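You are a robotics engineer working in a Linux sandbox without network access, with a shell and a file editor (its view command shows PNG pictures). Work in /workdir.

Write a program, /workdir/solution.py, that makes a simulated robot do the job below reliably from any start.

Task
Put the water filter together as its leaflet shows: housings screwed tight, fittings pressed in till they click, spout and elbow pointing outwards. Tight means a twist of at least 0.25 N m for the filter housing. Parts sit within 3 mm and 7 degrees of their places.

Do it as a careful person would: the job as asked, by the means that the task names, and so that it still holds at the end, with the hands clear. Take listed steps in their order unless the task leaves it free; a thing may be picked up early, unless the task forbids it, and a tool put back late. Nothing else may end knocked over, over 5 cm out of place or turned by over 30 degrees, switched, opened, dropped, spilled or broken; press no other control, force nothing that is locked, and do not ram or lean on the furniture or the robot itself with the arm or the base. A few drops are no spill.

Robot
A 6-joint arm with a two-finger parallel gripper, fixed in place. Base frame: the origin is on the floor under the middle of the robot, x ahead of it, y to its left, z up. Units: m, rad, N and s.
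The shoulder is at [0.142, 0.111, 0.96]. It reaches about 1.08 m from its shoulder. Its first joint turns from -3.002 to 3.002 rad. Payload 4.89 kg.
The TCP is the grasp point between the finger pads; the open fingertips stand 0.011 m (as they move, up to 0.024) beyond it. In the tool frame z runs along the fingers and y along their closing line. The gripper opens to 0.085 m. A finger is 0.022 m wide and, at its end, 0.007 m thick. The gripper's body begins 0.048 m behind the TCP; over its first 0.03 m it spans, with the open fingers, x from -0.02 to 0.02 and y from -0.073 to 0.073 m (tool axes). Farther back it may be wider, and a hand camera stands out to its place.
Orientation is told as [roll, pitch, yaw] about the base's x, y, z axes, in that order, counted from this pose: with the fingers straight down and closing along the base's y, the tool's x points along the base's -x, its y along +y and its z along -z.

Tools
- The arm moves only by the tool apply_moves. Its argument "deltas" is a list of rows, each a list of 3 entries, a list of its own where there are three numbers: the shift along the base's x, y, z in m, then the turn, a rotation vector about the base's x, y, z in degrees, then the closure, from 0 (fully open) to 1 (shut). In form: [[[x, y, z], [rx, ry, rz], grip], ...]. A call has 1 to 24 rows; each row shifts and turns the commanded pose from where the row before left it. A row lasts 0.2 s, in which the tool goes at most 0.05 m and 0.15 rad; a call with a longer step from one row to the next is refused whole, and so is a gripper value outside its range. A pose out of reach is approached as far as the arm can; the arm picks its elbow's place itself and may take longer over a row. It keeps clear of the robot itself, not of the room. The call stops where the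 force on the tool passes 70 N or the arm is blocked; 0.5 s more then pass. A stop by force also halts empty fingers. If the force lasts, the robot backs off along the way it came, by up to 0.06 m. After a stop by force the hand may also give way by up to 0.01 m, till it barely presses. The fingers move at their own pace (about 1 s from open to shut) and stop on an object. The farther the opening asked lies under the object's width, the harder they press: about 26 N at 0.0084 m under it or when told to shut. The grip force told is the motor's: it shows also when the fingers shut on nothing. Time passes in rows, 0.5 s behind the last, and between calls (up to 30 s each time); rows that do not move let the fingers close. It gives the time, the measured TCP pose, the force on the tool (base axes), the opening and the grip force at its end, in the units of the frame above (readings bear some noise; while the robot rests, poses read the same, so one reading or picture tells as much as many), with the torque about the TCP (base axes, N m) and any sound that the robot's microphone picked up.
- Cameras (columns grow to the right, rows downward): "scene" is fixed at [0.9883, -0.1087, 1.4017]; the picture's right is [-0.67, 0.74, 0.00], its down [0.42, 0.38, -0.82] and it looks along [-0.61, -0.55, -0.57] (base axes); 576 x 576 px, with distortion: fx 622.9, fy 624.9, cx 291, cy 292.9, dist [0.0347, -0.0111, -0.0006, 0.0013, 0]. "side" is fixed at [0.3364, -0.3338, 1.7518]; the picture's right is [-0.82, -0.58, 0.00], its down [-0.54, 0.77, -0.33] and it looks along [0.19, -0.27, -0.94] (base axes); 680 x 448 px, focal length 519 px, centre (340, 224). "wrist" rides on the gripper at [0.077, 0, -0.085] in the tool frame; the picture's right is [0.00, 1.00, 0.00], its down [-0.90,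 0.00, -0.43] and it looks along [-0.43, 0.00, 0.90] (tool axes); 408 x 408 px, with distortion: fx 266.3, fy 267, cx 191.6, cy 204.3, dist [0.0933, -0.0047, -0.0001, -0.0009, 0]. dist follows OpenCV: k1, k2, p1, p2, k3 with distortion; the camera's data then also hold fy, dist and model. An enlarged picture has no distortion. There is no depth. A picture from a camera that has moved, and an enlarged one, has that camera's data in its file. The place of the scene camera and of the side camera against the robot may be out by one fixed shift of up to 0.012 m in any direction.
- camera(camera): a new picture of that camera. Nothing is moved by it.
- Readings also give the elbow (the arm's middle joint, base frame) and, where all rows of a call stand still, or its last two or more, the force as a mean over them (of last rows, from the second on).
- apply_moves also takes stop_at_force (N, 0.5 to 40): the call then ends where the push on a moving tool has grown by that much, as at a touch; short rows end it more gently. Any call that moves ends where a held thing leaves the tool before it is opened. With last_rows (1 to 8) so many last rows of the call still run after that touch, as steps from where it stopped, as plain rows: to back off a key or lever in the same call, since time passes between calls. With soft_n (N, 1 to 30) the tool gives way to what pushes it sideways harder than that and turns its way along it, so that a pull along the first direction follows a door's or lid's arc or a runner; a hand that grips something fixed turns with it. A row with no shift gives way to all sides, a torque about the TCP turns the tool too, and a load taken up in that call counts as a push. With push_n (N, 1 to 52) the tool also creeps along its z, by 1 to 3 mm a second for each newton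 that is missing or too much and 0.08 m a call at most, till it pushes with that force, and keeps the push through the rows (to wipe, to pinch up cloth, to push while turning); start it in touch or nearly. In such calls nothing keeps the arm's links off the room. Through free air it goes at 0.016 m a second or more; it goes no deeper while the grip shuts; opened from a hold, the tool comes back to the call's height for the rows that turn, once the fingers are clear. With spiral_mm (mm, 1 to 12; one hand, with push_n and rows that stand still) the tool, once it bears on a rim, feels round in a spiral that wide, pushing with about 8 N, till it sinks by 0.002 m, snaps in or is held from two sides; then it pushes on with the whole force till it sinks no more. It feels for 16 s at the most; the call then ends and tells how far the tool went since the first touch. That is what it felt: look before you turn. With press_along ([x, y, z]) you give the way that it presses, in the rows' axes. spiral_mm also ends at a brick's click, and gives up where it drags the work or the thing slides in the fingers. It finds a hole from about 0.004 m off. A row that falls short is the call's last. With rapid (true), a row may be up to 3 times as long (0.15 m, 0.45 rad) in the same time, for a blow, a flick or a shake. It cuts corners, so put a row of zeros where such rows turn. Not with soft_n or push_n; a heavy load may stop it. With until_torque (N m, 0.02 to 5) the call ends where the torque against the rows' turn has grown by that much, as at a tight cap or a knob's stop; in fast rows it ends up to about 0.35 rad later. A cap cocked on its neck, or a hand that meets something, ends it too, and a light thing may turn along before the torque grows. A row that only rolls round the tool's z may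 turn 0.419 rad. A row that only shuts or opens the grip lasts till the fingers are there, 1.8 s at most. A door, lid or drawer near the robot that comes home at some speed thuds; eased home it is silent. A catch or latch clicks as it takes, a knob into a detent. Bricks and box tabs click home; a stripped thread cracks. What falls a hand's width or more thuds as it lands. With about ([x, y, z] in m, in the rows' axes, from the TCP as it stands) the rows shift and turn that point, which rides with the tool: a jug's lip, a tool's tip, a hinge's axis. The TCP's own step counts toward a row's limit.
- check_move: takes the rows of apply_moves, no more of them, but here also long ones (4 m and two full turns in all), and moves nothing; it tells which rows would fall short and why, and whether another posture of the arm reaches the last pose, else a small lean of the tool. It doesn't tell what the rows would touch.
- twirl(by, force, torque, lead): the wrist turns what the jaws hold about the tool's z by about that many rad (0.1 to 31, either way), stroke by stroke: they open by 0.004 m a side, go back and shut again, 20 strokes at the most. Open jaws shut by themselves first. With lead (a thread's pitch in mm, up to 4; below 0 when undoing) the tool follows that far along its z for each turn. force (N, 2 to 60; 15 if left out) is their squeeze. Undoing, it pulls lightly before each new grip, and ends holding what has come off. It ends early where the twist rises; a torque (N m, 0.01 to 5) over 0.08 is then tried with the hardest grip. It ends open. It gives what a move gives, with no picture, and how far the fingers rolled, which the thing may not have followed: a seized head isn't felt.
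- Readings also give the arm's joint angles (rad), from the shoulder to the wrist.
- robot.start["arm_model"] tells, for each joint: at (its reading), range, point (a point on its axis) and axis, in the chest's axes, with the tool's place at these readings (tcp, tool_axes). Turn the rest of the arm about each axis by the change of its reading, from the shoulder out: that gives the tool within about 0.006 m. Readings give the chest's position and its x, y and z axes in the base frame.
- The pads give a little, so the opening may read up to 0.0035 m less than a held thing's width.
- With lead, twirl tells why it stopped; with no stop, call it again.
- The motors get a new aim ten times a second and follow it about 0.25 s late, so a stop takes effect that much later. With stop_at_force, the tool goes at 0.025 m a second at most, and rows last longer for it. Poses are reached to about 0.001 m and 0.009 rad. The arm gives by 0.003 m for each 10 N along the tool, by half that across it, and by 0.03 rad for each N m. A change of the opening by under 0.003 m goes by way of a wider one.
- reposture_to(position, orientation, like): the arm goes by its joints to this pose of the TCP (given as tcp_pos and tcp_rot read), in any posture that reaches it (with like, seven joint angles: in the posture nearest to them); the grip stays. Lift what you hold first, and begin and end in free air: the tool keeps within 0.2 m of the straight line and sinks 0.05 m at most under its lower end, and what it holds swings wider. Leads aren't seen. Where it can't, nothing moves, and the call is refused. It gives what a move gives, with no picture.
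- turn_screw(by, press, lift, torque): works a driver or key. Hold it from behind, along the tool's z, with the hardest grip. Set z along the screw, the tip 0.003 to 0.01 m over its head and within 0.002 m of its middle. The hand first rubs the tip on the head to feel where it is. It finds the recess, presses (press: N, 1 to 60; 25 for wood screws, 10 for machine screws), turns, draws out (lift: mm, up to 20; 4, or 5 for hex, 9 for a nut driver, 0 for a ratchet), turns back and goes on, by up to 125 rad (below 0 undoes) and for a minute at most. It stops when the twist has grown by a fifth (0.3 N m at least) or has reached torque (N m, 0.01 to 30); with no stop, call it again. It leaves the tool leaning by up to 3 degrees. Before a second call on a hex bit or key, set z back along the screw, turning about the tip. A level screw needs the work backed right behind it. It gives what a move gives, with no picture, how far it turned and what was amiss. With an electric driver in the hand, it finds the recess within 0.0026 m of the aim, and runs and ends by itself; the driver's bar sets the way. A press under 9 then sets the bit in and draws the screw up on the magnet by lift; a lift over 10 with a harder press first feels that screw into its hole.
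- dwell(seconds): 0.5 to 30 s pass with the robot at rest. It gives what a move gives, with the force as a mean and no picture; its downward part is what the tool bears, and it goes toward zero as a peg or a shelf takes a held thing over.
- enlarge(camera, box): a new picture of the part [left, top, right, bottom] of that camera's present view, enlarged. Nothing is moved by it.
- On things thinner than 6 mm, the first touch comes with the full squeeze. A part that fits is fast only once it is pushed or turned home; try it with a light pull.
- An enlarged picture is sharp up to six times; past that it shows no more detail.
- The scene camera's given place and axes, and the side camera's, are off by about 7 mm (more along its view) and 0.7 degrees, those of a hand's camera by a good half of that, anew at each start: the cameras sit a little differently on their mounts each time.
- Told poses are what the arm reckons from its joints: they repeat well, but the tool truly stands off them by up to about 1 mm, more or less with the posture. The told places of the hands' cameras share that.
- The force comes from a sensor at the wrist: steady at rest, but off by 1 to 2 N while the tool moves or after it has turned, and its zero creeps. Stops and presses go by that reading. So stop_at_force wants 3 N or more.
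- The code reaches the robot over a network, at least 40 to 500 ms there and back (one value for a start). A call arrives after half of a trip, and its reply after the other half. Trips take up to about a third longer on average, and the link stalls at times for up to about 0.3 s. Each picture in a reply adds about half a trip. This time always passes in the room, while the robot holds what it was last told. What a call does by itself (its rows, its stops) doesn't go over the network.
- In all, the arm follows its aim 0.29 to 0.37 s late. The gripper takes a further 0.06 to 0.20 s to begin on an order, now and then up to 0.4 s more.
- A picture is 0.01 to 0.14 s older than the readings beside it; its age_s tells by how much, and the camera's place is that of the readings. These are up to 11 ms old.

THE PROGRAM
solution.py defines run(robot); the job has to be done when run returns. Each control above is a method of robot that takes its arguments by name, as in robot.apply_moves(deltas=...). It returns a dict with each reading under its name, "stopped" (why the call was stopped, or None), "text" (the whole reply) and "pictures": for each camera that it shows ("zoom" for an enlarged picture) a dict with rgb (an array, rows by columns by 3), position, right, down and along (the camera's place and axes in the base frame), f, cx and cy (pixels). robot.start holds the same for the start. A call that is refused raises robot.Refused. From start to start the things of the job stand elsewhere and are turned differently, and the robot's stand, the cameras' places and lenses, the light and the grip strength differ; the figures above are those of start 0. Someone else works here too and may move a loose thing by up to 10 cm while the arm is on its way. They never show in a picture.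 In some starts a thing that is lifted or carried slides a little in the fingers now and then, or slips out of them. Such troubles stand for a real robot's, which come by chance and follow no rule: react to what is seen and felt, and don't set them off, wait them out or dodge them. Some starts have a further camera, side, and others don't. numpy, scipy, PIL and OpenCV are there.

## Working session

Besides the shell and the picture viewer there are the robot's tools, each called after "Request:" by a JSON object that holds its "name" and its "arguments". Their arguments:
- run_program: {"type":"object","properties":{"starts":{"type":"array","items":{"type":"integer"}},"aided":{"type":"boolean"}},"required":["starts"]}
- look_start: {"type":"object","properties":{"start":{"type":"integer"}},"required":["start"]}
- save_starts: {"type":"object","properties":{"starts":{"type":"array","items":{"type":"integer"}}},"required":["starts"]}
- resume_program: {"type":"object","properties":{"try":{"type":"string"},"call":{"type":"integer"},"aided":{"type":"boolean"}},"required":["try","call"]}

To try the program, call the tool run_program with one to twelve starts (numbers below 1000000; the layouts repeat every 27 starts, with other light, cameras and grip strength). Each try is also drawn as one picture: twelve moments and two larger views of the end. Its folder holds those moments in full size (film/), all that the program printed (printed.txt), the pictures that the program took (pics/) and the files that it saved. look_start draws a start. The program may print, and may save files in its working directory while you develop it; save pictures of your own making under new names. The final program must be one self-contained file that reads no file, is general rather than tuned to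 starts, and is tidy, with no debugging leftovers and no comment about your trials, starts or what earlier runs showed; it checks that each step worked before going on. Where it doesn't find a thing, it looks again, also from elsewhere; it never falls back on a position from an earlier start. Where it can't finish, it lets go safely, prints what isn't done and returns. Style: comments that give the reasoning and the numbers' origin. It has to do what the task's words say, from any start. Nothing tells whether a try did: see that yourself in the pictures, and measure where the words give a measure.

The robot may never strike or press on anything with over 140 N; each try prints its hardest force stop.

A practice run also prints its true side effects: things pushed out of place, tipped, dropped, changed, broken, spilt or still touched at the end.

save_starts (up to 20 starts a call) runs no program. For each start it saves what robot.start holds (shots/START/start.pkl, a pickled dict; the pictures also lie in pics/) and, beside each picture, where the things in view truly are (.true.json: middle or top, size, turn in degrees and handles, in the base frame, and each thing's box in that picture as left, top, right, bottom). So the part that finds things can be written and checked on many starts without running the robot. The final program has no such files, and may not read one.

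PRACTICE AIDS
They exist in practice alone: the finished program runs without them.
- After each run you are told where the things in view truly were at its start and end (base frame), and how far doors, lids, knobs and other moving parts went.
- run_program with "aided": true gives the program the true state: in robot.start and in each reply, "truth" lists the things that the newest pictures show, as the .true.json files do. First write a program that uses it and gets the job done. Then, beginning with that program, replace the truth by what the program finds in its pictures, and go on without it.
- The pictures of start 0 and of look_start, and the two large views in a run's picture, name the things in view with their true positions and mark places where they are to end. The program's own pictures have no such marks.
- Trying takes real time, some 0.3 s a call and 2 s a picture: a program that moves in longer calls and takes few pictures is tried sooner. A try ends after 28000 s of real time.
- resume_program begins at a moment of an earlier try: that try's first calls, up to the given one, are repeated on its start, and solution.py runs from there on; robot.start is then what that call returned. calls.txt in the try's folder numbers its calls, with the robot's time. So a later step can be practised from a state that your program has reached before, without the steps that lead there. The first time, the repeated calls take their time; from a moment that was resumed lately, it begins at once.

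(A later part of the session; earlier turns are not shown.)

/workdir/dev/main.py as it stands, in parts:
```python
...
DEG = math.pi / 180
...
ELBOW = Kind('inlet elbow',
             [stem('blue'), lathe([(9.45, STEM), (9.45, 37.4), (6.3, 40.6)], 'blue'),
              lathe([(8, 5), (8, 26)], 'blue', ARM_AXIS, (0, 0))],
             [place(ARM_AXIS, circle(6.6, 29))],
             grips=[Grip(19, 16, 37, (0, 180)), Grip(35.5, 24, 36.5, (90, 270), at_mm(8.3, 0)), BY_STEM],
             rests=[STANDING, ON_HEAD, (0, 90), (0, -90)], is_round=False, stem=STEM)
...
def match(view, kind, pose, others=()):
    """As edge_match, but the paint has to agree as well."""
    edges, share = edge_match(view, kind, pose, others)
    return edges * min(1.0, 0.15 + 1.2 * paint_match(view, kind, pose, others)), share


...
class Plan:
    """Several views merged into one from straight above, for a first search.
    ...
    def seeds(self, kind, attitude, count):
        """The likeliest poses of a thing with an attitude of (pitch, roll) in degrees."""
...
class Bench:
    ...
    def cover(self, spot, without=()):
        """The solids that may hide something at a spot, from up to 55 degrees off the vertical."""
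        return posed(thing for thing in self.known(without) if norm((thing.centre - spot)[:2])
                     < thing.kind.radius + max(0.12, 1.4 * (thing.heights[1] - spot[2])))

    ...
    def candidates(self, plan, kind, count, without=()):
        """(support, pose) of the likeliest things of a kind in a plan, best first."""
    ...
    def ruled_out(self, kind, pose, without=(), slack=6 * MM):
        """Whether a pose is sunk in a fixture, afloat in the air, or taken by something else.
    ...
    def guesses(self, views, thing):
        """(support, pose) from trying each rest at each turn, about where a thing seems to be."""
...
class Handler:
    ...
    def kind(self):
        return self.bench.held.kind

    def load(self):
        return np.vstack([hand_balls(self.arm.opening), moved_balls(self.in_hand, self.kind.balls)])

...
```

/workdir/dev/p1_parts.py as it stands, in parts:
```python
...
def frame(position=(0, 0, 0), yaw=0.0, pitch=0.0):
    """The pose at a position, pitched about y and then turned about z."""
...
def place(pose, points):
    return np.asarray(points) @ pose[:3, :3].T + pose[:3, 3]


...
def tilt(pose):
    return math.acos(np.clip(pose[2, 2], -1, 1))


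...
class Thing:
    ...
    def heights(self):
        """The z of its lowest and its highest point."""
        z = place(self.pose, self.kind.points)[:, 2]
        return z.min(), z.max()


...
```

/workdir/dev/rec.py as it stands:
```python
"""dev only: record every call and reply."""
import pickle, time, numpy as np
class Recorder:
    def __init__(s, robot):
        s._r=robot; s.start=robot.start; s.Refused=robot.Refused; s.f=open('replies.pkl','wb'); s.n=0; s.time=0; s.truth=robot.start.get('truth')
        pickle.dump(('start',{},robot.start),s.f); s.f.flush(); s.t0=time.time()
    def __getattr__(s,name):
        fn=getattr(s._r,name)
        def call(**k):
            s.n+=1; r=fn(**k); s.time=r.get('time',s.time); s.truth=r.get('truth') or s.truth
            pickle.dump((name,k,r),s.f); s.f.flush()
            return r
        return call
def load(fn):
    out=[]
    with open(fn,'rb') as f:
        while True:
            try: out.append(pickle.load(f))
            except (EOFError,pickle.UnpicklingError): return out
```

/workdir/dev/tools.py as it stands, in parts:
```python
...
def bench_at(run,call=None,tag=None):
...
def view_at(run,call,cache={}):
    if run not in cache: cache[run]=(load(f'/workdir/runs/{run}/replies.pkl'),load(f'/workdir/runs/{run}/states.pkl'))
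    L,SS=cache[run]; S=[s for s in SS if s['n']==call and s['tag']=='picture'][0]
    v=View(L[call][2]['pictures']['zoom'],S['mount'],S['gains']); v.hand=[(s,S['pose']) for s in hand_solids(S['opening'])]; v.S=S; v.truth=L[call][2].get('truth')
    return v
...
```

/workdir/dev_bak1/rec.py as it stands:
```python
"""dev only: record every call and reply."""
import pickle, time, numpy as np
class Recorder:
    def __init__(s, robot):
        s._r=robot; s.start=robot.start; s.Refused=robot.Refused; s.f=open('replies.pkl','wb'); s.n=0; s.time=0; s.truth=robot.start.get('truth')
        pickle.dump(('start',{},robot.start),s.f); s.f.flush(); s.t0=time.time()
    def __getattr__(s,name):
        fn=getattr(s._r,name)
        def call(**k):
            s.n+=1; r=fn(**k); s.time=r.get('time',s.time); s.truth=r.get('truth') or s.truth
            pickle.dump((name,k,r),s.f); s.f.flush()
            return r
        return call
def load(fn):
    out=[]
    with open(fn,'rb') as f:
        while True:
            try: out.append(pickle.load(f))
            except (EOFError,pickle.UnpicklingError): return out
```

```bash
cd /workdir/dev; cat p4_c_hand.py p5_job.py
```

```text
# --------------------------------------------------------------------------
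# Handling: taking a part, watching it in the fingers and setting it in
# --------------------------------------------------------------------------

SQUEEZE = 10 * MM  # the grip is at its hardest from 8.4 mm under a part's width on
WHOLE = 1.0  # a span that gives the hand camera's whole view
# Where to try next when a part has come down on the rim, as (level, closing line) in mm.
# Chamfers catch about 1.4 mm. The fingers centre a part on their closing line, while
# across it lies the camera's line of sight, along which a fit is weakest.
DIPS = ((0, 0), (1.6, 0), (-1.6, 0), (3.2, 0), (-3.2, 0), (0.8, 1.6), (-0.8, -1.6),
        (-1.6, 1.6), (1.6, -1.6), (4.8, 0), (-4.8, 0))
TIGHT = 0.4  # N m; 0.25 is asked for, and the wrist's reading is not exact
# Freedom of a part along (level, closing line, up): as the fingers shut on it
# while it rests, and later, when it can only slide down or swing between the pads.
SETTLING = (1.5 * MM, 0.5 * MM, FIXED, 0.5 * DEG, 0.5 * DEG, 2 * DEG)
SLIDING = (0.3 * MM, 0.2 * MM, 6 * MM, 0.3 * DEG, 6 * DEG, 3 * DEG)
SWINGING = (0.3 * MM, 0.2 * MM, 0.5 * MM, 0.7 * DEG, 2 * DEG, 0.5 * DEG)


class Handler:
    """Carries out one Transfer at a time."""

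    def __init__(self, bench):
        self.bench, self.arm = bench, bench.arm
        self.move = None
        self.aim = bench.arm.pose  # the tool's pose at the end of the move that is under way
        self.taken_at = None  # the tool's pose when the fingers shut
        self.in_hand = None  # the held part's pose in the tool frame
        self.first_fit = None

    @property
    def kind(self):
        return self.bench.held.kind

    def load(self):
        return np.vstack([hand_balls(self.arm.opening), moved_balls(self.in_hand, self.kind.balls)])

    def has_part(self):
        """Empty fingers shut by the whole SQUEEZE."""
        return self.arm.opening > self.move.hold.grip.width - 0.7 * SQUEEZE

    def fits(self, tool, end):
        """Whether the hand can be at a tool pose at all and open there, with no margin."""
        angles = self.arm.linkage.joints(tool)
        if angles is None:
            return False
        balls = np.vstack(self.arm.body(tool, angles, sweep(self.move.hold.grip.width, end.play)))
        return min(over_table(balls), self.bench.obstacles().gap(balls)) > -0.5 * MM

    def check_grip(self):
        if not self.has_part():
            raise Trouble('the fingers are empty')

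    def look_in_hand(self):
        centre = place(self.arm.pose @ self.in_hand, self.kind.centre)
        return self.arm.picture(centre, 2.4 * self.kind.radius + 30 * MM)

    def pad_axes(self):
        """The level direction between the pads, their closing line, and up between them."""
        closing = self.arm.pose[:3, 1]
        level = unit(np.cross(closing, UP))
        return np.column_stack([level, closing, np.cross(level, closing)])

    def fit_in_hand(self, view, in_hand, sigma, others=()):
        """The held part's pose in the tool frame, fitted to a view."""
        tool = self.arm.pose
        return inv(tool) @ refine([view], self.kind, tool @ in_hand, sigma, others, (8, 5, 3, 2),
                                  self.pad_axes(), self.move.hold.middle)

    def take(self, thing, move):
        """Come down on a part, after a last look at it from right above, and grip it."""
        arm, bench, kind, hold = self.arm, self.bench, thing.kind, move.hold
        thing.pose, self.aim = move.source.pose, move.source.pose @ hold.tool
        arm.fingers(hold.grip.width + 2 * move.source.play)
        above = headroom(kind, thing.pose, hold) * UP
        bench.go(shifted(thing.pose @ hold.tool, above))
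        moved = bench.check([arm.picture(thing.centre, WHOLE)])
        if moved:
            raise Trouble(f'a {moved[0].kind.name} seems to have moved')
        view, others = arm.picture(thing.centre, 2.4 * kind.radius + 30 * MM), bench.cover(thing.centre, [thing])
        pose = refine([view], kind, thing.pose, (2 * MM, 2 * MM, FIXED, FIXED, FIXED, 2 * DEG), others,
                      (10, 6, 3, 2), pivot=hold.middle)
        if match(view, kind, pose, others)[0] < GONE:
            raise Trouble('it does not show under the hand')
        thing.pose, tool = pose, pose @ hold.tool
        arm.move(shifted(tool, above))
        if arm.feel(tool, 5) and arm.pose[2, 3] > tool[2, 3] + 1.5 * MM:
            arm.move(shifted(tool, above))
            raise Trouble('the hand met something on its way down')
        arm.fingers(hold.grip.width - SQUEEZE)
        bench.held, self.move, self.taken_at, self.in_hand = thing, move, arm.pose, inv(hold.tool)
        self.check_grip()
        view = self.look_in_hand()
        # The fingers centre the part on their closing line; otherwise it stays where it was.
        in_hand = inv(arm.pose) @ thing.pose
        in_hand[1, 3] -= place(in_hand, hold.middle)[1]
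        self.in_hand = self.fit_in_hand(view, in_hand, SETTLING, others)
        self.first_fit = self.fit_in_hand(view, self.in_hand, SLIDING, others)

    def watch(self):
        """Note how the part has slid: down as the hand is turned now, or as it was when
        it took the part. Only the change since the first fit counts, so that errors of
        the part's model cancel. A slide of 2 mm costs 0.15 or more of the match, and a
        change of light seldom 0.06. Paint is left out, since it fails in the hand's shadow."""
        def score(in_hand):
            return edge_match(view, self.kind, self.arm.pose @ in_hand)[0] + 0.06 * (in_hand is self.first_fit)

        self.check_grip()
        view, now, then = self.look_in_hand(), -self.arm.pose[2, :3], -self.taken_at[2, :3]
        sight = unit(place(self.in_hand, self.kind.centre) - CAMERA[:3, 3])
        # A slide along the line of sight does not show, so it is left to the DIPS.
        downs = [now] + [down for down in (unit(now + then), then) if down @ now < 0.97 and down @ sight < 0.9]
        fit = max([self.first_fit] + [self.fit_in_hand(view, shifted(self.first_fit, drop * MM * down), SLIDING)
                                      for down in downs for drop in (0, 1.5, 3, 5, 7, 10, 14)], key=score)
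        if score(fit) < GONE:
            raise Trouble('it does not show in the fingers')
        self.in_hand, self.first_fit = fit @ inv(self.first_fit) @ self.in_hand, fit

    def watch_foot(self, view):
        """Fit the foot of a spout that is held high up, where half a degree of swing is enough to
        miss the hole. A slide shows only in the collar's size, so each one is tried in turn."""
        def fitted(seed):
            tube = [(solid, seed) for solid in SPOUT.solids[2:]]
            fit = refine([view], SPOUT_FOOT, seed, SWINGING, tube, (5, 3, 2), self.pad_axes(), middle)
            return edge_match(view, SPOUT_FOOT, fit, tube)[0] + 0.06 * (seed is pose), fit

        pose, middle = self.arm.pose @ self.in_hand, self.move.hold.middle
        seeds = [shifted(pose, drop * MM * UP) for drop in range(-15, 16, 3)]
        seeds = [swung(seed, middle, SPOUT_FOOT.centre, (slide(view, SPOUT_FOOT, seed, 12 * MM)[1] - seed)[:3, 3])
                 for seed in seeds]
        score, fit = max(map(fitted, [pose] + seeds), key=lambda entry: entry[0])
        if score < FOUND:
            raise Trouble('its foot does not show where it should')
        self.in_hand = inv(self.arm.pose) @ fit

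    def sight(self, view, seat):
        """The shift with which a view shows a seat. It holds the arm's own error at this
        posture, which is the same for the part in the hand."""
        fixture, spot = seat.fixture, seat.offset[:3, 3]
        others = self.bench.cover(seat.pose[:3, 3], [fixture])
        if self.bench.held:
            others += posed([Thing(self.kind, self.arm.pose @ self.in_hand)])
        pose = refine([view], fixture.kind, fixture.pose, (1.5 * MM, 1.5 * MM, FIXED, FIXED, FIXED, 0.1 * DEG),
                      others, (8, 5, 3, 2), pivot=spot)
        return place(pose, spot) - place(fixture.pose, spot)

    def line_up(self, height, dip=(0, 0)):
        """Look at the part and at its seat, and bring it over the seat at a height.
        Returns the tool's pose with the part home."""
        arm, seat, target = self.arm, self.move.seat, self.move.target.pose
        self.watch()
        if seat.depth:
            view = arm.picture(seat.pose[:3, 3], 0.13)
            if self.kind is SPOUT and self.move.hold.middle[2] > 0.12:
                self.watch_foot(view)
            target = shifted(target, self.sight(view, seat) + self.pad_axes()[:, :2] @ dip * MM * (1, 1, 0))
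        home = target @ inv(self.in_hand)
        if not self.fits(home, self.move.target):
            raise Trouble('it has slid too far in the fingers')
        if arm.feel(shifted(home, height * UP), 6, 4 * MM):
            raise Trouble('it met something over its seat')
        return home

    def bring(self):
        """Lift the part gently, since its stem may be in a hole, and take it to its seat."""
        arm, move = self.arm, self.move
        out = move.source.pose[:3, 2] if stands(move.source.pose) else UP
        arm.move(shifted(arm.pose, (self.kind.stem + 5 * MM) * out), 5 * MM)
        self.check_grip()
        self.aim = move.target.pose @ move.hold.tool
        first, *later = move.seat.stations
        self.bench.go(shifted(move.target.pose, first * UP) @ inv(self.in_hand), self.load())
        for height in later:
            if arm.feel(shifted(self.line_up(first), height * UP), 5, 4 * MM):
                raise Trouble('it met something over its seat')

    def set_in(self):
        """Lower the part by feel until it is home in its seat. A harder push is kept for a
        part that is past the chamfer, since on a rim it would flip out of the fingers."""
        arm, seat = self.arm, self.move.seat
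        for dip in DIPS:
            home = self.line_up(seat.depth + 4 * MM, dip)
            arm.heard = ''
            left = self.press(home, seat.force)
            if 'snap' not in arm.heard and 0.5 * seat.depth < left < seat.depth - 2.6 * MM:
                left = self.press(home, seat.force + 4)
            is_in = left < max(0.5 * seat.depth, 3 * MM)
            if 'snap' not in arm.heard and is_in and (seat.clicks or seat.force > 6 and left > 1 * MM):
                self.press(home, 18)
            if 'snap' in arm.heard or is_in and not seat.clicks:
                return
            arm.move(shifted(home, seat.stations[-1] * UP), 5 * MM)
        raise Trouble('it does not go into its seat')

    def press(self, home, force):
        """Go down to a touch, and return how far from home that is. The aim lies deeper,
        since the arm gives by 0.3 mm for each newton and a slide may have been misjudged."""
        touched = self.arm.feel(shifted(home, -(9 + 0.3 * force) * MM * UP), force, 1.5 * MM)
        if 'snap' not in self.arm.heard:
            self.check_grip()
            if not touched:
                raise Trouble('it met nothing where its seat should be')
        return self.arm.pose[2, 3] - home[2, 3]

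    def let_go(self, end):
        """Open the fingers and rise clear of the part, which rests at that End now."""
        arm, thing, hold = self.arm, self.bench.held, self.move.hold
        self.bench.held, thing.pose = None, end.pose
        arm.fingers(max(arm.opening, hold.grip.width + 2 * end.play))
        rise = headroom(thing.kind, arm.pose @ self.in_hand, hold)
        if end.back:
            arm.move(arm.pose @ frame(-end.back * UP), 10 * MM)
        arm.move(shifted(arm.pose, rise * UP), 10 * MM)

    def origin(self):
        """The seat from which the held part was taken; its stem may have been in a hole."""
        bench, pose = self.bench, self.move.source.pose
        block = bench.block
        fixture = block if block.pose is not None and norm((block.pose - pose)[:2, 3]) < 10 * MM else bench.rack
        sunk = stands(pose) and pose[2, 3] > TABLE + 3 * MM
        return Seat(fixture, inv(fixture.pose) @ pose, sunk * self.kind.stem / MM)

    def give_back(self):
        """After trouble: put a held part back where it was taken, or note that it is gone."""
        arm, bench, thing = self.arm, self.bench, self.bench.held
        if thing is None:
            return
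        try:
            self.check_grip()
            self.move = self.move._replace(target=self.move.source, seat=self.origin())
            self.bring()
            self.set_in()
        except Trouble:
            if self.has_part():  # however it sits in the fingers, the hand itself fits there
                bench.go(shifted(self.taken_at, (self.kind.stem + 20 * MM) * UP), self.load())
                arm.feel(shifted(self.taken_at, -3 * MM * UP), 5)
        if self.has_part():
            self.let_go(self.move.source)
        else:
            bench.held, thing.pose, thing.was_at = None, None, place(arm.pose @ self.in_hand, thing.kind.centre)
            arm.fingers(self.move.hold.grip.width + 2 * self.move.source.play)

    def drag(self, thing, tool, shift):
        """Pull a part along under the shut fingertips. Aiming 1.5 mm deeper presses with 5 N."""
        arm = self.arm
        arm.fingers(0)
        self.bench.go(shifted(tool, 15 * MM * UP))
        if not arm.feel(shifted(tool, -5 * MM * UP), 3, 1 * MM):
            raise Trouble('the fingertips did not touch it')
        arm.move(shifted(arm.pose, -1.5 * MM * UP))
        arm.feel(shifted(arm.pose, shift), 15)
        thing.pose = shifted(thing.pose, (arm.pose - tool)[:3, 3] * (1, 1, 0))
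        arm.move(shifted(arm.pose, 20 * MM * UP), 10 * MM)

    def twirl(self, by, torque):
        """Turn the held housing on its thread. Returns how far, and whether the twist stopped it."""
        arm = self.arm
        stopped = arm.take(arm.robot.twirl(by=by, force=25, torque=torque, lead=math.copysign(PITCH, by)))
        arm.pose = arm.measured()
        arm.set_opening(arm.opening)
        return abs(arm.reply.get('fingers rolled', 0)), 'torque asked for' in str(stopped)

    def screw(self):
        """Screw the held housing down. One that binds long before the end of its thread
        is cocked; it is undone again, so that it can be lifted off for a new try."""
        full = 2 * math.pi * THREAD / PITCH
        rolled, tight = self.twirl(1.8 * full, TIGHT)
        if not tight or rolled < 0.7 * full:
            self.twirl(-min(rolled, full) - 2, 2 * TIGHT)
            self.let_go(self.move.target)
            raise Trouble(f'it did not get tight as it should, after {rolled:.1f} rad')
        end = self.move.target
        self.move = self.move._replace(target=end._replace(pose=shifted(end.pose, -THREAD * MM * UP)))


# --------------------------------------------------------------------------
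# The job
# --------------------------------------------------------------------------

ATTEMPTS, PATIENCE = 16, 4  # moves and retries for one part, and repeats of one trouble


def steps(bench):
    """(kind, seat) of all parts in the order of the leaflet."""
    base = bench.base
    for x, y in NECKS.values():
        yield SEAL, Seat(base, at_mm(x, y, PLATE_TOP), NECK_TOP - PLATE_TOP, 4)
    for paint, (x, y) in NECKS.items():
        yield CARTRIDGES[paint], Seat(base, at_mm(x, y, NECK_TOP), SPIGOT_TOP - NECK_TOP, 6)
    for paint in NECKS:
        cartridge = bench.things[LOOSE.index(CARTRIDGES[paint])]
        yield BUNG, Seat(cartridge, at_mm(0, 0, CARTRIDGE_TOP - BUNG_STEM), BUNG_STEM, 8)
    # A housing is first lined up over the bung, and is set down on the start of its thread.
    start = HOUSING_FOOT + THREAD
    for x, y in NECKS.values():
        yield HOUSING, Seat(base, at_mm(x, y, start), NECK_TOP - start, 4, (133,))
    # The spout's port is at the base's +x end and the elbow's at its -x end.
    for kind, paint, yaw in ((METER, 'black', None), (STOPPER, 'red', None), (VALVE, 'orange', None),
                             (SPOUT, 'steel', 0.0), (ELBOW, 'blue', math.pi)):
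        yield kind, Seat(base, at_mm(*PORTS[paint], PORT_TOP - STEM, yaw or 0.0), STEM, 10,
                         aimed=yaw is not None, clicks=True)


def is_upright(hold):
    """Whether the tool's z lies on the part's axis, as it must for screwing."""
    return hold.family[2:] == (0, 0)


class Job:
    def __init__(self, robot):
        self.robot, self.arm = robot, Arm(robot)
        self.bench = Bench(self.arm)
        self.handler = Handler(self.bench)

    def choose(self, kind, seat):
        """The loose part of a kind that is easiest to bring to a seat."""
        def cost(thing):
            move = Planner(self.bench, thing).transfer(seat)
            return (move.cost if move else 10) + 5 * len(self.bench.on_top(thing, thing.pose))

        things = [thing for thing in self.bench.loose() if thing.kind is kind]
        if not things:
            raise Trouble('it is nowhere to be seen')
        return min(things, key=cost) if len(things) > 1 else things[0]

    def blocker(self, thing, seat):
        """A loose part that lies on the thing or on its seat, or None."""
        return next(iter(self.bench.on_top(thing, thing.pose) + self.bench.on_top(thing, seat.pose)), None)

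    def make_way(self, thing, wish, spots, depth=2):
        """Put aside a loose part near the spots without which `wish(planner)` would find a
        move for the thing, or else drag the thing out into the open. False if neither works."""
        bench = self.bench
        near = [other for spot in spots for other in bench.neighbours(thing, spot)] if depth else []
        count = next((count for count in range(len(near)) if wish(Planner(bench, thing, near[:count + 1]))), None)
        if count is not None and self.put_aside(
                near[count], lambda: wish(Planner(bench, thing, near[:count])), depth - 1):
            return True
        pull = Planner(bench, thing).drag()
        if pull:
            self.handler.drag(thing, *pull)
        return pull is not None

    def carry_out(self, thing, move):
        handler = self.handler
        handler.take(thing, move)
        handler.bring()
        handler.set_in()

    def put_aside(self, thing, is_clear, depth=1):
        """Move a part away, if possible to where `is_clear()` comes true. False if it cannot be moved."""
        def helps(move):
            now, thing.pose = thing.pose, move.target.pose
            clear = is_clear()
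            thing.pose = now
            return clear

        self.bench.confirm(thing)
        moves = Planner(self.bench, thing).asides()
        if not moves:
            return self.make_way(thing, Planner.asides, [thing.centre], depth)
        move = next(filter(helps, moves), moves[0])
        self.carry_out(thing, move)
        self.handler.let_go(move.target)
        return True

    def screw_down(self, thing, seat):
        """Tighten a housing that stands on its thread, with a new grip if it was held aslant."""
        if not is_upright(self.handler.move.hold):
            self.handler.let_go(self.handler.move.target)
            move = Planner(self.bench, thing).transfer(None, only=is_upright)
            if move is None:
                raise Trouble('the hand does not reach straight over it')
            self.handler.take(thing, move._replace(seat=seat))
        self.handler.screw()

    def inspect(self, thing, seat):
        """Look from aslant whether a part sits in its seat as it should. The task allows
        3 mm and 7 degrees; a part of that is left for the error of the look."""
        bench, kind, views = self.bench, thing.kind, []
        for _ in range(3):
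            view = bench.look(thing.centre, 0.19 + kind.radius, 2.4 * kind.radius + 70 * MM, 40 * DEG, views, thing)
            views.append(view)
            home, others = shifted(thing.pose, self.handler.sight(view, seat)), bench.cover(thing.centre, [thing])
            fits = [refine([view], kind, shifted(home, rise * MM * UP), SEATED, others, pivot=(0, 0, 0))
                    for rise in range(0, 21, 2)]
            score, fit = max(((match(view, kind, fit, others)[0], fit) for fit in fits), key=lambda entry: entry[0])
            turn = tilt(fit) if kind.is_round else norm(turn_between(home, fit))
            if score > FOUND and abs(fit[2, 3] - home[2, 3]) < 2.2 * MM and turn < 5 * DEG:
                return
        raise Trouble('it does not seem to sit right')

    def advance(self, kind, seat):
        """Make one move towards getting a part of a kind into a seat."""
        def wish(planner):
            return planner.towards(seat)

        bench = self.bench
        thing = self.choose(kind, seat)
        bench.confirm(thing)
        other = self.blocker(thing, seat)
        if other and self.put_aside(other, lambda: not self.blocker(thing, seat) and wish(Planner(bench, thing))):
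            return
        # What cannot be taken off a part slides off as that is lifted; a seat has to be free.
        if bench.on_top(thing, seat.pose):
            raise Trouble('something lies on its seat')
        move = wish(Planner(bench, thing))
        if move is None:
            if not self.make_way(thing, wish, [thing.centre, seat.pose[:3, 3]]):
                raise Trouble('found no way to take it')
            return
        self.carry_out(thing, move)
        if move.seat is not seat:
            self.handler.let_go(move.target)
            return
        if kind is HOUSING:
            self.screw_down(thing, seat)
        # What has clicked or is tight stays in, whatever the look shows: a pull would lift the base.
        thing.mounted = seat.filled = seat.clicks or kind is HOUSING
        self.handler.let_go(self.handler.move.target)
        if kind is HOUSING:
            bench.follow_base()
        self.inspect(thing, seat)
        thing.mounted = seat.filled = True

    def mount(self, kind, seat):
        """Get a part into a seat, starting afresh after any trouble; True if it is in."""
        troubles, upset, self.bench.mishaps = Counter(), False, []
        for _ in range(ATTEMPTS):
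            try:
                self.handler.give_back()
                self.bench.recover(kind)
                if upset:
                    self.bench.follow_base()
                upset = False
                self.advance(kind, seat)
            except (Trouble, self.robot.Refused) as trouble:
                print(f'{kind.name}: {trouble}')
                troubles[str(trouble)] += 1
                self.bench.mishaps.append(self.handler.aim)
                upset = True
            if seat.filled or PATIENCE in troubles.values():
                break
        return seat.filled

    def stand_clear(self):
        """End with the hand empty, open and well above the filter."""
        self.handler.give_back()
        self.bench.look(self.bench.base.centre, 0.42)
        self.arm.fingers(FULL_OPEN)

    def persist(self, action):
        """Do something, again if there is trouble; True if it was done."""
        for _ in range(PATIENCE):
            try:
                action()
                return True
            except (Trouble, self.robot.Refused) as trouble:
                print(trouble)
        return False


def run(robot):
    job = Job(robot)
    to_do = list(steps(job.bench))
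    if job.persist(job.bench.explore):
        while to_do and job.mount(*to_do[0]):
            to_do.pop(0)
        job.persist(job.stand_clear)
    print('Not done: ' + ', '.join(kind.name for kind, _ in to_do) if to_do else 'The filter is assembled.')
```

```bash
cd /workdir/dev; cat t_sum.sh t_why.py t_study.py t_pics.py tools.py; ls /workdir/runs | tail -20; grep -n "elbow" /workdir/runs/027_start36/log.txt | head -60
```

```text
# usage: t_sum.sh run : troubles, slides and repeated presses
for d in /workdir/runs/$1_start*; do echo "== $(basename $d)"; awk '/ take /{t=$4" "$5; n=0} /TROUBLE|check lost|dragged|Traceback|Error/{print} / press /{ if ($0 ~ / press (4|6|8|10)[ .]/) n++; if(n==3) print $1, "3+ presses", t} /watch/{split($0,a,"slid \\["); split(a[2],b,"[] ]"); if (b[1]^2+b[2]^2+b[3]^2>6) print}' $d/log.txt | sed 's/  */ /g' | cut -c1-140; done
from t_plan import *
def why(P,t,poses,most,head,play=.0035):
    kind=t.kind; b=P.bench; ob=P.obstacles; L=least_lean(kind,poses,most); res={}
    fam={}
    for h,l in zip(holds(kind),L):
        if np.isfinite(l): fam.setdefault(h.family,[]).append(h)
    for f,hs in fam.items():
        h=min(hs,key=lambda h:h.cost); c=res.setdefault(f[:3],Counter())
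        for p in poses:
            tool=p@h.tool; a=P.arm.linkage.allowed(tool)
            if a is None: c['reach']+=1; continue
            if P.arm.linkage.allowed(shifted(tool,head*UP)) is None: c['head']+=1; continue
            hand,arm=P.arm.body(tool,a,sweep(h.grip.width,play))
            if over_table(hand)<FLOOR_GAP-1e-4: c['table']+=1; continue
            if over_table(arm)<0: c['armtable']+=1; continue
            hand[:,2]+=SIDE_GAP-FLOOR_GAP+1e-4
            g1,g2=ob.gaps(hand),ob.gaps(arm); g=np.minimum(g1,g2); i=np.argmin(g)
            if g[i]<SIDE_GAP: c[('arm-' if g2[i]<g1[i] else '')+(ob.owners[i].kind.name.split()[-1] if ob.owners[i] else 'furn')]+=1; continue
            c['OK' if passes(kind,p,h,play,0) else 'itself']+=1
    out={}
    for f,c in res.items(): out.setdefault((f[:2],'OK' if 'OK' in c else '/'.join(sorted(c))),[]).append(f[2])
    return '; '.join('%d,%d %s %s'%(*k[0],k[1],sorted(v) if len(v)<3 else '%d..%d'%(min(v),max(v))) for k,v in sorted(out.items()))
if __name__=='__main__':
    b=bench_at(sys.argv[1],int(sys.argv[2])); kind,seat=list(steps(b))[sum(t.mounted for t in b.things)]
    for t in b.loose():
        if t.kind is kind:
            P=Planner(b,t); print('dist %.3f'%norm((t.centre-P.arm.linkage.shoulder)[:2]),'tilt %.1f'%(tilt(t.pose)/DEG),'rack',np.round(place(inv(b.rack.pose),t.centre)*1e3,1))
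            print(' pick',why(P,t,likenesses(kind,t.pose),62*DEG,.03))
    t=P.thing; print(' put',why(P,t,seat.poses(kind),78*DEG,seat.stations[0]))
"""t_study.py run call1 call2 kindname : offline study on two recorded views"""
from tools import *
run=sys.argv[1]; calls=[int(c) for c in sys.argv[2:4]]; b=bench_at(run,calls[0]); V=[view_at(run,c) for c in calls]
it=iter(V); b.look=lambda *a,**k:next(it)
mid=V[0].on_level(V[0].size/2,TABLE+.01); t=min((t for t in b.known() if sys.argv[4] in t.kind.name),key=lambda t:norm(t.centre-mid))
t0=time.time(); p=b.study(t); print(time.time()-t0,None if p is None else (tilt(p)/DEG,place(p,t.kind.centre),support(V,t.kind,p)),[x for x in V[0].truth or [] if norm(x['centre']-t.centre)<.03])
if p is not None: sheet([draw(v,[(t.kind,p)]) for v in V],2)
"""t_pics.py run call call ... : the pictures with believed outlines"""
from tools import *
run=sys.argv[1]; ims=[]
for c in sys.argv[2:]:
    plain=c.endswith('p'); c=int(c.rstrip('p'))
    calls=[s['n'] for s in load(f'/workdir/runs/{run}/states.pkl') if s['tag']=='picture']; c=min(calls,key=lambda n:abs(n-c))
    v=view_at(run,c); S=v.S; kinds=[BASE,RACK,RODS]+LOOSE; items=[]
    for i,(k,p) in enumerate(zip(kinds,S['poses'])):
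        if i==S['held']: p=S['pose']@S['in_hand']
        if p is not None and not plain: items.append((k,p))
    im=draw(v,items); im=cv2.resize(im,(440,440),interpolation=cv2.INTER_AREA); cv2.putText(im,'%d %s'%(c,S['caller']),(4,14),0,.5,(0,255,0)); ims.append(im)
sheet(ims,3)
import sys,pickle,json,time; sys.path.insert(0,'/workdir/dev')
from main import *
from rec import load
RACKS={0:(.396,-.487,180),1:(.382,.498,270),3:(.444,-.442,180),4:(.385,.501,270),5:(.394,.442,270),6:(.447,-.438,180),7:(.389,-.444,180),8:(.406,.458,268),9:(.374,-.229,225),10:(.448,-.489,180),11:(.498,-.44,180),12:(.394,.469,270),13:(.397,.507,270),14:(.455,-.505,180),15:(.488,.45,270),16:(.392,.504,270)}
def views_of(run,mount=np.eye(4),gains=(1,1,1)):
    out=[]; opening=.085
    for name,k,r in load(f'/workdir/runs/{run}/replies.pkl'):
        if 'opening' in r: opening=round(r['opening'],3)
        if name=='enlarge' and k['camera']=='wrist':
            v=View(r['pictures']['zoom'],mount,gains); v.tool=v.told@inv(CAMERA); v.hand=[(s,v.tool) for s in hand_solids(opening)]; v.truth=r.get('truth'); out.append(v)
    return out
def sheet(ims,cols,fn='/workdir/m.png',scale=1):
    ims=[np.dstack([np.clip(i*255,0,255).astype(np.uint8)]*3) if i.ndim==2 else i for i in ims]
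    h=max(i.shape[0] for i in ims); w=max(i.shape[1] for i in ims); rows=-(-len(ims)//cols); W=np.zeros((h*rows,w*cols,3),np.uint8)
    for i,im in enumerate(ims): W[h*(i//cols):h*(i//cols)+im.shape[0],w*(i%cols):w*(i%cols)+im.shape[1]]=im
    if scale!=1: W=cv2.resize(W,None,fx=scale,fy=scale,interpolation=cv2.INTER_AREA)
    cv2.imwrite(fn,W[...,::-1])
def draw(v,items,scale=1,others=(),crop=None):
    im=cv2.resize(v.rgb,None,fx=scale,fy=scale,interpolation=cv2.INTER_CUBIC)
    for kind,pose in items:
        for u in (v.project(outline(v,kind,pose,others)[0])+.5)*scale-.5:
            cv2.circle(im,(int(u[0]*16),int(u[1]*16)),10,(255,0,255),-1,cv2.LINE_AA,4)
    return im
class Replay:
    """feeds recorded replies; raises StopIteration at the end"""
    class Refused(Exception): pass
    def __init__(s,run):
        s.log=load(f'/workdir/runs/{run}/replies.pkl'); s.start=s.log[0][2]; s.i=1
    def __getattr__(s,name):
        def call(**k):
            s.last=(name,k)
            if s.i>=len(s.log): raise StopIteration(name,k)
            n,kk,r=s.log[s.i]; s.i+=1
            assert n==name,(s.i,n,name)
            return r
        return call
KINDS={k.name:k for k in list(CARTRIDGES.values())+[SEAL,BUNG,METER,STOPPER,VALVE,ELBOW,SPOUT,BASE]}
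KINDS.update({'housing seal':SEAL,'cartridge bung':BUNG,'filter housing':HOUSING})
STARTS=(0,1,2,3,5,6,8,9,10,11,14,15)
def calibrated(n):
    mount,g,base=pickle.load(open('/workdir/dev/cal010.pkl','rb'))[n]
    V=views_of(f'010_start{n}',mount,g)
    T=load(f'/workdir/runs/010_start{n}/replies.pkl')[0][2]['truth']
    return V,base,T
def zooms(V,c):
    return [v for v in V if v.f>400 and norm(v.project(np.array(c))-v.size/2)<60]
def bench_at(run,call=None,tag=None):
    S=[s for s in load(f'/workdir/runs/{run}/states.pkl') if (call is None or s['n']<=call) and (tag is None or s['tag']==tag)][-1]
    with open(f'/workdir/runs/{run}/replies.pkl','rb') as f: first=pickle.load(f)[2]
    class R: start=first
    b=Bench(Arm(R())); b.surveyed=True; al=[b.base,b.rack,b.rods]+b.things
    for t,p,m in zip(al,S['poses'],S['mounted']): t.pose,t.mounted=p,m
    b.arm.linkage.lamp=place(b.rack.pose,LAMP_AT)
    if S['held'] is not None: b.held=al[S['held']]
    b.arm.mount,b.arm.gains,b.arm.pose=S['mount'],S['gains'],S['pose']; b.arm.reply=dict(first,opening=S['opening']); b.S=S
    return b
def view_at(run,call,cache={}):
    if run not in cache: cache[run]=(load(f'/workdir/runs/{run}/replies.pkl'),load(f'/workdir/runs/{run}/states.pkl'))
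    L,SS=cache[run]; S=[s for s in SS if s['n']==call and s['tag']=='picture'][0]
    v=View(L[call][2]['pictures']['zoom'],S['mount'],S['gains']); v.hand=[(s,S['pose']) for s in hand_solids(S['opening'])]; v.S=S; v.truth=L[call][2].get('truth')
    return v
def mosaics(run,lo,hi,S1=None):
    L=load(f'/workdir/runs/{run}/replies.pkl'); SS=load(f'/workdir/runs/{run}/states.pkl'); V=[]
    for S in SS:
        if S['tag']=='picture' and lo<=S['n']<=hi and all(L[S['n']-k][0]=='enlarge' for k in range(4)):
            C=S1 or S; v=View(mosaic([L[S['n']-k][2]['pictures']['zoom'] for k in (3,2,1,0)]),C['mount'],C['gains']); v.hand=[(s,S['pose']) for s in hand_solids(S['opening'])]; v.n=S['n']; V.append(v)
    return V
025_start14
025_start15
025_start3
025_start6
026_start12
026_start14
026_start16
026_start27
026_start29
026_start31
026_start32
026_start34
027_start14
027_start27
027_start30
027_start32
027_start35
027_start36
027_start37
027_start38
17:  61  108 INIT inlet elbow [497.1 -175.4 749.4]err[0.1 -0.4 0.4] tilt 90/90
192: 510 1234 study inlet elbow True best 0.84 moved[0.6 -0.4 -0.0]err[0.7 -0.8 0.4] tilt 90/90
193: 516 1254   dragged inlet elbow [13.0 -7.5 0.0] [12.9 -7.2 0.0]
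194: 521 1264 study inlet elbow True best 0.79 moved[-15.9 4.1 -0.0]err[0.7 -0.8 0.4] tilt 90/90
195: 527 1283   dragged inlet elbow [13.0 -7.5 0.0] [12.2 -7.1 0.0]
196: 532 1294 study inlet elbow True best 0.84 moved[-11.1 3.8 0.0]err[0.8 -1.0 0.4] tilt 90/90
197: 538 1313   dragged inlet elbow [15.0 0.0 0.0] [14.6 1.1 0.0]
198: 543 1324 study inlet elbow False best 0.81 [510.4 -180.9 749.4]
199: 543 1324 TROUBLE in advance the inlet elbow is not where it was
200: 557 1344 study inlet elbow True best 0.54 moved[0.0 -0.2 0.0]err[0.8 -0.6 0.5] tilt 90/90
203: 572 1372 study inlet elbow True best 0.71 moved[-0.3 -0.1 -0.0]err[0.4 -0.7 0.4] tilt 90/90
204: 578 1391   dragged inlet elbow [15.0 0.0 0.0] [14.8 0.7 0.0]
205: 583 1402 study inlet elbow False best 0.75 [509.2 -182.0 749.4]
206: 583 1402 TROUBLE in advance the inlet elbow is not where it was
207: 597 1423 study inlet elbow True best 0.59 moved[0.1 -0.4 0.0]err[0.6 -0.8 0.4] tilt 90/90
210: 612 1451 study inlet elbow True best 0.73 moved[0.5 0.5 0.0]err[1.1 -0.3 0.5] tilt 90/90
211: 612 1451 take inlet elbow cost 2.7 1,90,-90,10 lean 0,0 play 0.0035 -> ('rack', '[-258.3 189.7 9.4]')
215: 631 1492 study inlet elbow True best 0.80 moved[-1.0 0.1 -0.0]err[-0.2 -0.3 0.4] tilt 90/90
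216: 631 1492 take inlet elbow cost 2.6 1,90,-60,0 lean 30,60 play 0.006 -> ('rack', '[104.0 0.0 6.8]')
221: 655 1549 study inlet elbow True best 0.77 moved[1.1 0.3 -0.0]err[0.3 -0.4 0.1] tilt 0/0
222: 655 1549 take inlet elbow cost 1.4 1,270,-15,0 lean 15,15 play 0.006 -> ('filter base', '[-110.0 -40.0 29.0]')
229: 673 1587 MOUNT inlet elbow True real 1761
```

```bash
cd /workdir/dev; cat > x.py <<'E'
from tools import *
L=load('/workdir/runs/027_start36/replies.pkl')
for i in range(510,518):
    n,k,r=L[i]
    if n=='apply_moves':
        print(i,len(k['deltas']),{a:b for a,b in k.items() if a!='deltas'},np.round(r['tcp_pos'],4),np.round(r['tcp_rot'],2),np.round(r['ft_force'],1),r['stopped'])
SS=load('/workdir/runs/027_start36/states.pkl')
print([s['n'] for s in SS if s['tag']=='picture' and 536<s['n']<546])
E
OMP_NUM_THREADS=1 python x.py
```

```text
511 1 {} [ 0.4298 -0.242   0.8335] [-0.    0.65 -2.35] [ 3.6 -3.3 -1.6] None
512 18 {} [ 0.5019 -0.1866  0.7957] [ 0.    0.   -0.52] [ 1.6 -1.3 -0.5] None
513 23 {'stop_at_force': 3} [ 0.502  -0.1866  0.7823] [ 0.    0.   -0.52] [ 0.2 -0.2 -0.1] stopped in row 16: the force on the tool changed by as much as was asked; the commanded pose now lies on the row's line, as far along as the tool got
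514 1 {} [ 0.5021 -0.1866  0.7823] [ 0.    0.   -0.52] [-0.3  0.   2.4] None
515 10 {'stop_at_force': 15} [ 0.5152 -0.1934  0.7834] [ 0.    0.   -0.52] [-1.2  3.6  7.6] None
516 3 {} [ 0.5142 -0.1939  0.8007] [ 0.    0.   -0.52] [ 0.   0.4 -0.4] None
517 13 {} [ 0.5769 -0.1159  0.8348] [-0.    0.64  0.78] [-0.8  0.1 -0.2] None
[540, 543]
```

```bash
cd /workdir/runs; grep -A1 "dragged" */log.txt | cut -c1-170 | head -40; cd ../dev; OMP_NUM_THREADS=1 python t_why.py 027_start36 510;  OMP_NUM_THREADS=1 python t_why.py 027_start36 612; OMP_NUM_THREADS=1 python t_pics.py 027_start36 507 510 540 543 609 612
```

```text
021_start9/log.txt: 547 1283   dragged inlet elbow [7.5 -13.0 0.0] [7.7 -12.4 0.0]
021_start9/log.txt- 552 1294 study inlet elbow True best 0.78 moved[-8.5 3.6 -0.0]err[-0.1 -1.9 0.4] tilt 90/90
--
027_start36/log.txt: 516 1254   dragged inlet elbow [13.0 -7.5 0.0] [12.9 -7.2 0.0]
027_start36/log.txt- 521 1264 study inlet elbow True best 0.79 moved[-15.9 4.1 -0.0]err[0.7 -0.8 0.4] tilt 90/90
027_start36/log.txt: 527 1283   dragged inlet elbow [13.0 -7.5 0.0] [12.2 -7.1 0.0]
027_start36/log.txt- 532 1294 study inlet elbow True best 0.84 moved[-11.1 3.8 0.0]err[0.8 -1.0 0.4] tilt 90/90
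027_start36/log.txt: 538 1313   dragged inlet elbow [15.0 0.0 0.0] [14.6 1.1 0.0]
027_start36/log.txt- 543 1324 study inlet elbow False best 0.81 [510.4 -180.9 749.4]
--
027_start36/log.txt: 578 1391   dragged inlet elbow [15.0 0.0 0.0] [14.8 0.7 0.0]
027_start36/log.txt- 583 1402 study inlet elbow False best 0.75 [509.2 -182.0 749.4]
dist 0.471 tilt 90.0 rack [-132.3   35.4    9.4]
 pick 1,90 housing -53..-30; 1,90 rack -135..-60; 1,90 reach [-150]; 1,270 housing [45, 53]; 1,270 housing/rack [60]; 1,270 rack 75..135; 1,270 reach [150]; 1,270 table [30, 38]; 2,90 arm-housing/housing -45..-30; 2,90 meter/rack [-53]; 2,90 rack -135..-60; 2,90 reach [-150]; 2,270 arm-housing/housing [45]; 2,270 arm-housing/table [38]; 2,270 meter [53, 60]; 2,270 rack 75..135; 2,270 reach [150]; 2,270 table [30]; 3,0 rack 75..105; 4,0 rack 75..105; 5,0 rack 75..105; 6,0 rack 75..105; 7,0 rack 75..105; 8,0 rack 75..105; 9,0 rack 75..105; 10,0 rack 75..105; 11,0 rack 75..105; 12,0 rack 75..105; 13,0 rack 75..105; 14,0 rack 75..105; 15,0 rack 75..105; 16,0 rack 75..105; 17,0 rack 75..105; 18,0 rack 75..105; 19,0 rack 75..105; 20,0 reach 75..105; 21,0 reach 75..105; 22,0 reach 75..105; 23,0 reach 75..105; 24,0 rack [75, 90]; 24,0 rack/reach [105]; 25,0 rack 75..105; 26,0 rack 75..105; 27,0 rack -105..-75; 28,0 rack -105..-75; 29,0 rack -105..-75; 30,0 rack [-105, -90]; 30,0 rack/reach [-75]; 31,0 reach -105..-75; 32,0 reach -105..-75; 33,0 reach -105..-75; 34,0 reach -105..-75; 35,0 rack -105..-75; 36,0 rack -105..-75; 37,0 rack -105..-75; 38,0 rack -105..-75; 39,0 rack -105..-75; 40,0 rack -105..-75; 41,0 rack -105..-75; 42,0 rack -105..-75; 43,0 rack -105..-75; 44,0 rack -105..-75; 45,0 rack -105..-75; 46,0 rack -105..-75; 47,0 rack -105..-75; 48,0 rack -105..-75; 49,0 rack -105..-75; 50,0 rack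 -105..-75
 put 0,0 OK 15..60; 0,0 arm-spout [-60, -53]; 0,0 arm-spout/housing [-45]; 0,0 housing -38..8; 0,0 reach [75]; 0,0 table [-75]; 0,180 OK -60..-15; 0,180 arm-spout 53..75; 0,180 arm-spout/housing [45]; 0,180 housing -8..38; 0,180 reach [-75]; 1,90 reach -75..75; 1,270 OK -45..-8; 1,270 housing 0..75; 1,270 reach -75..-53; 15,0 housing [75]; 15,0 reach [-75]; 16,0 housing [75]; 16,0 reach [-75]; 17,0 housing [75]; 17,0 reach [-75]; 18,0 housing [75]; 18,0 reach [-75]; 19,0 housing [75]; 19,0 reach [-75]; 35,0 housing [-105]; 35,0 reach [105]; 36,0 housing [-105]; 36,0 reach [105]; 37,0 housing [-105]; 37,0 reach [105]; 38,0 housing [-105]; 38,0 reach [105]; 39,0 housing [-105]; 39,0 reach [105]
dist 0.470 tilt 90.0 rack [-124.6   38.3    9.4]
 pick 1,90 base/rack [-75]; 1,90 housing -53..-30; 1,90 housing/rack [-60]; 1,90 rack -135..-90; 1,90 reach [-150]; 1,270 base/rack [75]; 1,270 housing [45, 53]; 1,270 housing/rack [60]; 1,270 rack 90..135; 1,270 reach [150]; 1,270 table [30, 38]; 2,90 housing -45..-30; 2,90 meter [-53]; 2,90 rack -135..-60; 2,90 reach [-150]; 2,270 housing [45]; 2,270 housing/table [38]; 2,270 meter [53, 60]; 2,270 rack 75..135; 2,270 reach [150]; 2,270 table [30]; 3,0 rack 75..105; 4,0 rack 75..105; 5,0 rack 75..105; 6,0 rack 75..105; 7,0 rack 75..105; 8,0 rack 75..105; 9,0 rack 75..105; 10,0 rack 75..105; 11,0 rack 75..105; 12,0 rack 75..105; 13,0 rack 75..105; 14,0 rack 75..105; 15,0 rack 75..105; 16,0 rack 75..105; 17,0 rack 75..105; 18,0 rack 75..105; 19,0 rack 75..105; 20,0 reach 75..105; 21,0 reach 75..105; 22,0 reach 75..105; 23,0 rack [90]; 23,0 rack/reach [105]; 23,0 reach [75]; 24,0 rack [75, 90]; 24,0 rack/reach [105]; 25,0 rack 75..105; 26,0 rack 75..105; 27,0 rack -105..-75; 28,0 rack -105..-75; 29,0 rack -105..-75; 30,0 rack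 [-105, -90]; 30,0 rack/reach [-75]; 31,0 rack [-90]; 31,0 rack/reach [-75]; 31,0 reach [-105]; 32,0 reach -105..-75; 33,0 reach -105..-75; 34,0 reach -105..-75; 35,0 rack -105..-75; 36,0 rack -105..-75; 37,0 rack -105..-75; 38,0 rack -105..-75; 39,0 rack -105..-75; 40,0 rack -105..-75; 41,0 rack -105..-75; 42,0 rack -105..-75; 43,0 rack -105..-75; 44,0 rack -105..-75; 45,0 rack -105..-75; 46,0 rack -105..-75; 47,0 rack -105..-75; 48,0 rack -105..-75; 49,0 rack -105..-75; 50,0 rack -105..-75
 put 0,0 OK 15..60; 0,0 arm-spout [-60, -53]; 0,0 arm-spout/housing [-45]; 0,0 housing -38..8; 0,0 reach [75]; 0,0 table [-75]; 0,180 OK -60..-15; 0,180 arm-spout 53..75; 0,180 arm-spout/housing [45]; 0,180 housing -8..38; 0,180 reach [-75]; 1,90 reach -75..75; 1,270 OK -45..-8; 1,270 housing 0..75; 1,270 reach -75..-53; 15,0 housing [75]; 15,0 reach [-75]; 16,0 housing [75]; 16,0 reach [-75]; 17,0 housing [75]; 17,0 reach [-75]; 18,0 housing [75]; 18,0 reach [-75]; 19,0 housing [75]; 19,0 reach [-75]; 35,0 housing [-105]; 35,0 reach [105]; 36,0 housing [-105]; 36,0 reach [105]; 37,0 housing [-105]; 37,0 reach [105]; 38,0 housing [-105]; 38,0 reach [105]; 39,0 housing [-105]; 39,0 reach [105]
```

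View /workdir/m.png

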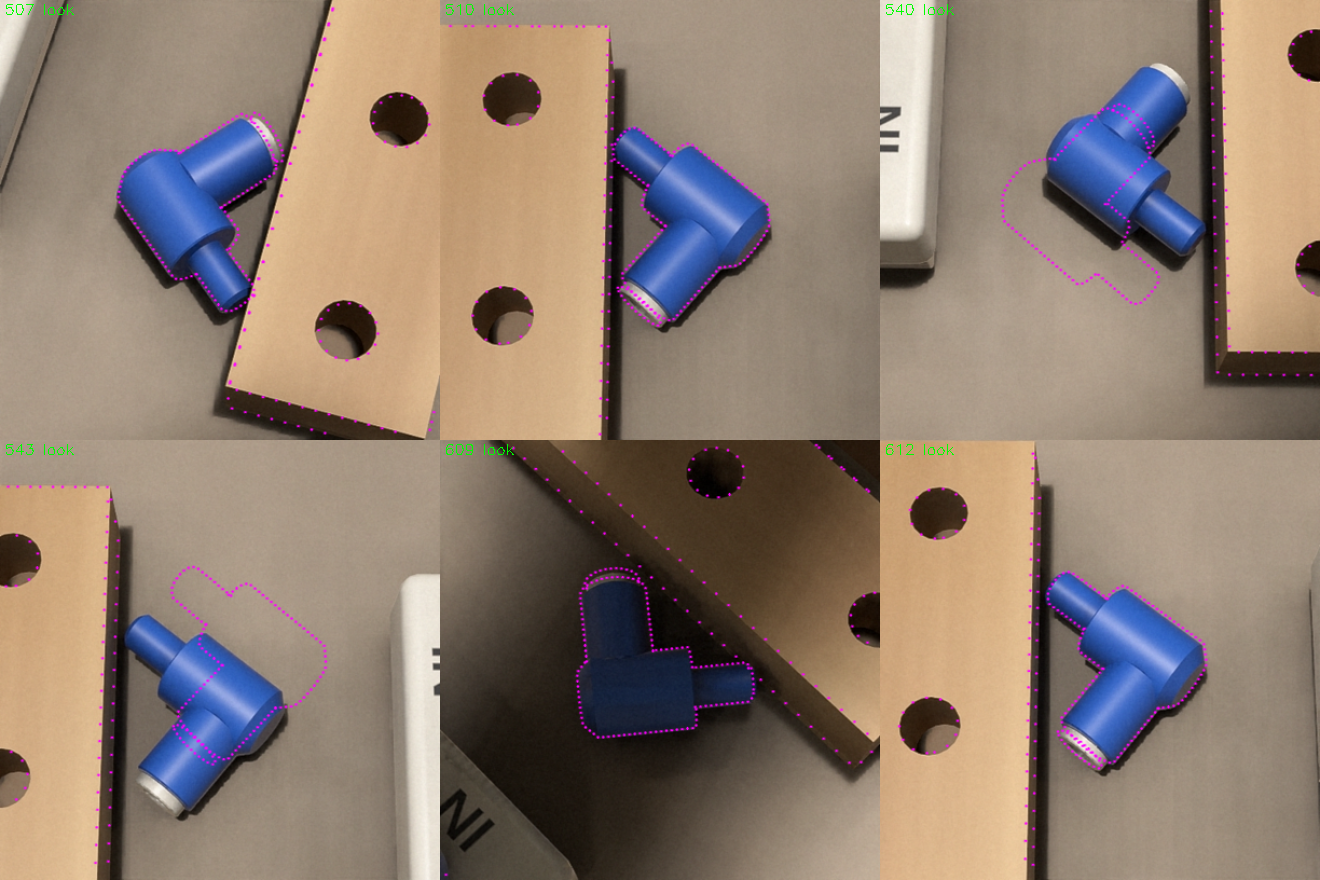

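```bash
cd /workdir/dev; cat > x.py <<'E'
from tools import *
run='027_start36'
for calls in ((540,543),(580,583)):
    b=bench_at(run,calls[0]); V=[view_at(run,c) for c in calls]
    t=[t for t in b.things if t.kind is ELBOW][0]; kind=ELBOW; middle=t.centre; span=2.6*kind.radius+.04
    plan = Plan(V, frame((*middle[:2], t.heights[0])), 0.5 * span, 0.5 * span, span / 110)
    for nm,F in (('cand',b.candidates(plan,kind,2,[t])),('guess',sorted(b.guesses(V,t),key=lambda e:-e[0]))):
        for s,p in F[:4]: print(nm,'%.2f'%s,np.round((place(p,kind.centre)-middle)*1e3,1),'%.0f'%(tilt(p)/DEG),b.ruled_out(kind,p,[t]),[np.round(match(v,kind,p,b.cover(middle,[t])),2) for v in V])
    for att in kind.attitudes: print(att,[np.round((place(s,kind.centre)-middle)*1e3) for s in plan.seeds(kind,att,2)])
E
OMP_NUM_THREADS=1 python x.py
```

```text
cand 0.39 [-16.3  -2.5   0. ] 90 False [array([0.39, 1.  ]), array([0.39, 1.  ])]
cand 0.32 [-9.3  0.7  0. ] 90 False [array([0.35, 1.  ]), array([0.3, 1. ])]
cand 0.30 [-7.4  0.5 10.9] 180 False [array([0.35, 0.98]), array([0.25, 0.98])]
cand 0.29 [-13.7 -12.8  10.9] 180 False [array([0.3, 1. ]), array([0.29, 1.  ])]
guess 0.39 [-16.3  -2.5   0. ] 90 False [array([0.4, 1. ]), array([0.39, 1.  ])]
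guess 0.39 [-16.3  -2.5   0. ] 90 False [array([0.39, 1.  ]), array([0.39, 1.  ])]
guess 0.31 [-9.7  0.4  0. ] 90 False [array([0.34, 1.  ]), array([0.29, 1.  ])]
guess 0.30 [-4.6  1.  10.9] 180 False [array([0.44, 1.  ]), array([0.15, 1.  ])]
(0, 0) [array([-23., -19.,  11.]), array([-14.,  -7.,  11.])]
(180, 0) [array([-16., -14.,  11.]), array([-9., -2., 11.])]
(0, 90) [array([-10.,   0.,  -0.]), array([-13., -19.,  -0.])]
(0, -90) [array([-15.,  -2.,  -0.]), array([-23., -14.,  -0.])]
cand 0.38 [-16.   -1.2   0. ] 90 False [array([0.46, 1.  ]), array([0.3, 1. ])]
cand 0.35 [-9.4  1.1  0. ] 90 False [array([0.39, 1.  ]), array([0.32, 1.  ])]
cand 0.31 [-13.  -10.   10.9] 180 False [array([0.26, 1.  ]), array([0.37, 1.  ])]
cand 0.29 [-7.2  0.5 10.9] 180 False [array([0.34, 1.  ]), array([0.24, 1.  ])]
guess 0.41 [-16.1  -1.6   0. ] 90 False [array([0.45, 1.  ]), array([0.37, 1.  ])]
guess 0.40 [-16.1  -1.4   0. ] 90 False [array([0.45, 1.  ]), array([0.36, 1.  ])]
guess 0.31 [-6.8  0.7 10.9] 180 False [array([0.33, 1.  ]), array([0.28, 1.  ])]
guess 0.30 [-13.2   1.7   0. ] 90 False [array([0.26, 1.  ]), array([0.35, 1.  ])]
(0, 0) [array([-23., -18.,  11.]), array([-14.,  -6.,  11.])]
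(180, 0) [array([-16., -12.,  11.]), array([-6.,  1., 11.])]
(0, 90) [array([-10.,   0.,  -0.]), array([-13., -18.,  -0.])]
(0, -90) [array([-15.,  -1.,  -0.]), array([-23., -13.,  -0.])]
```

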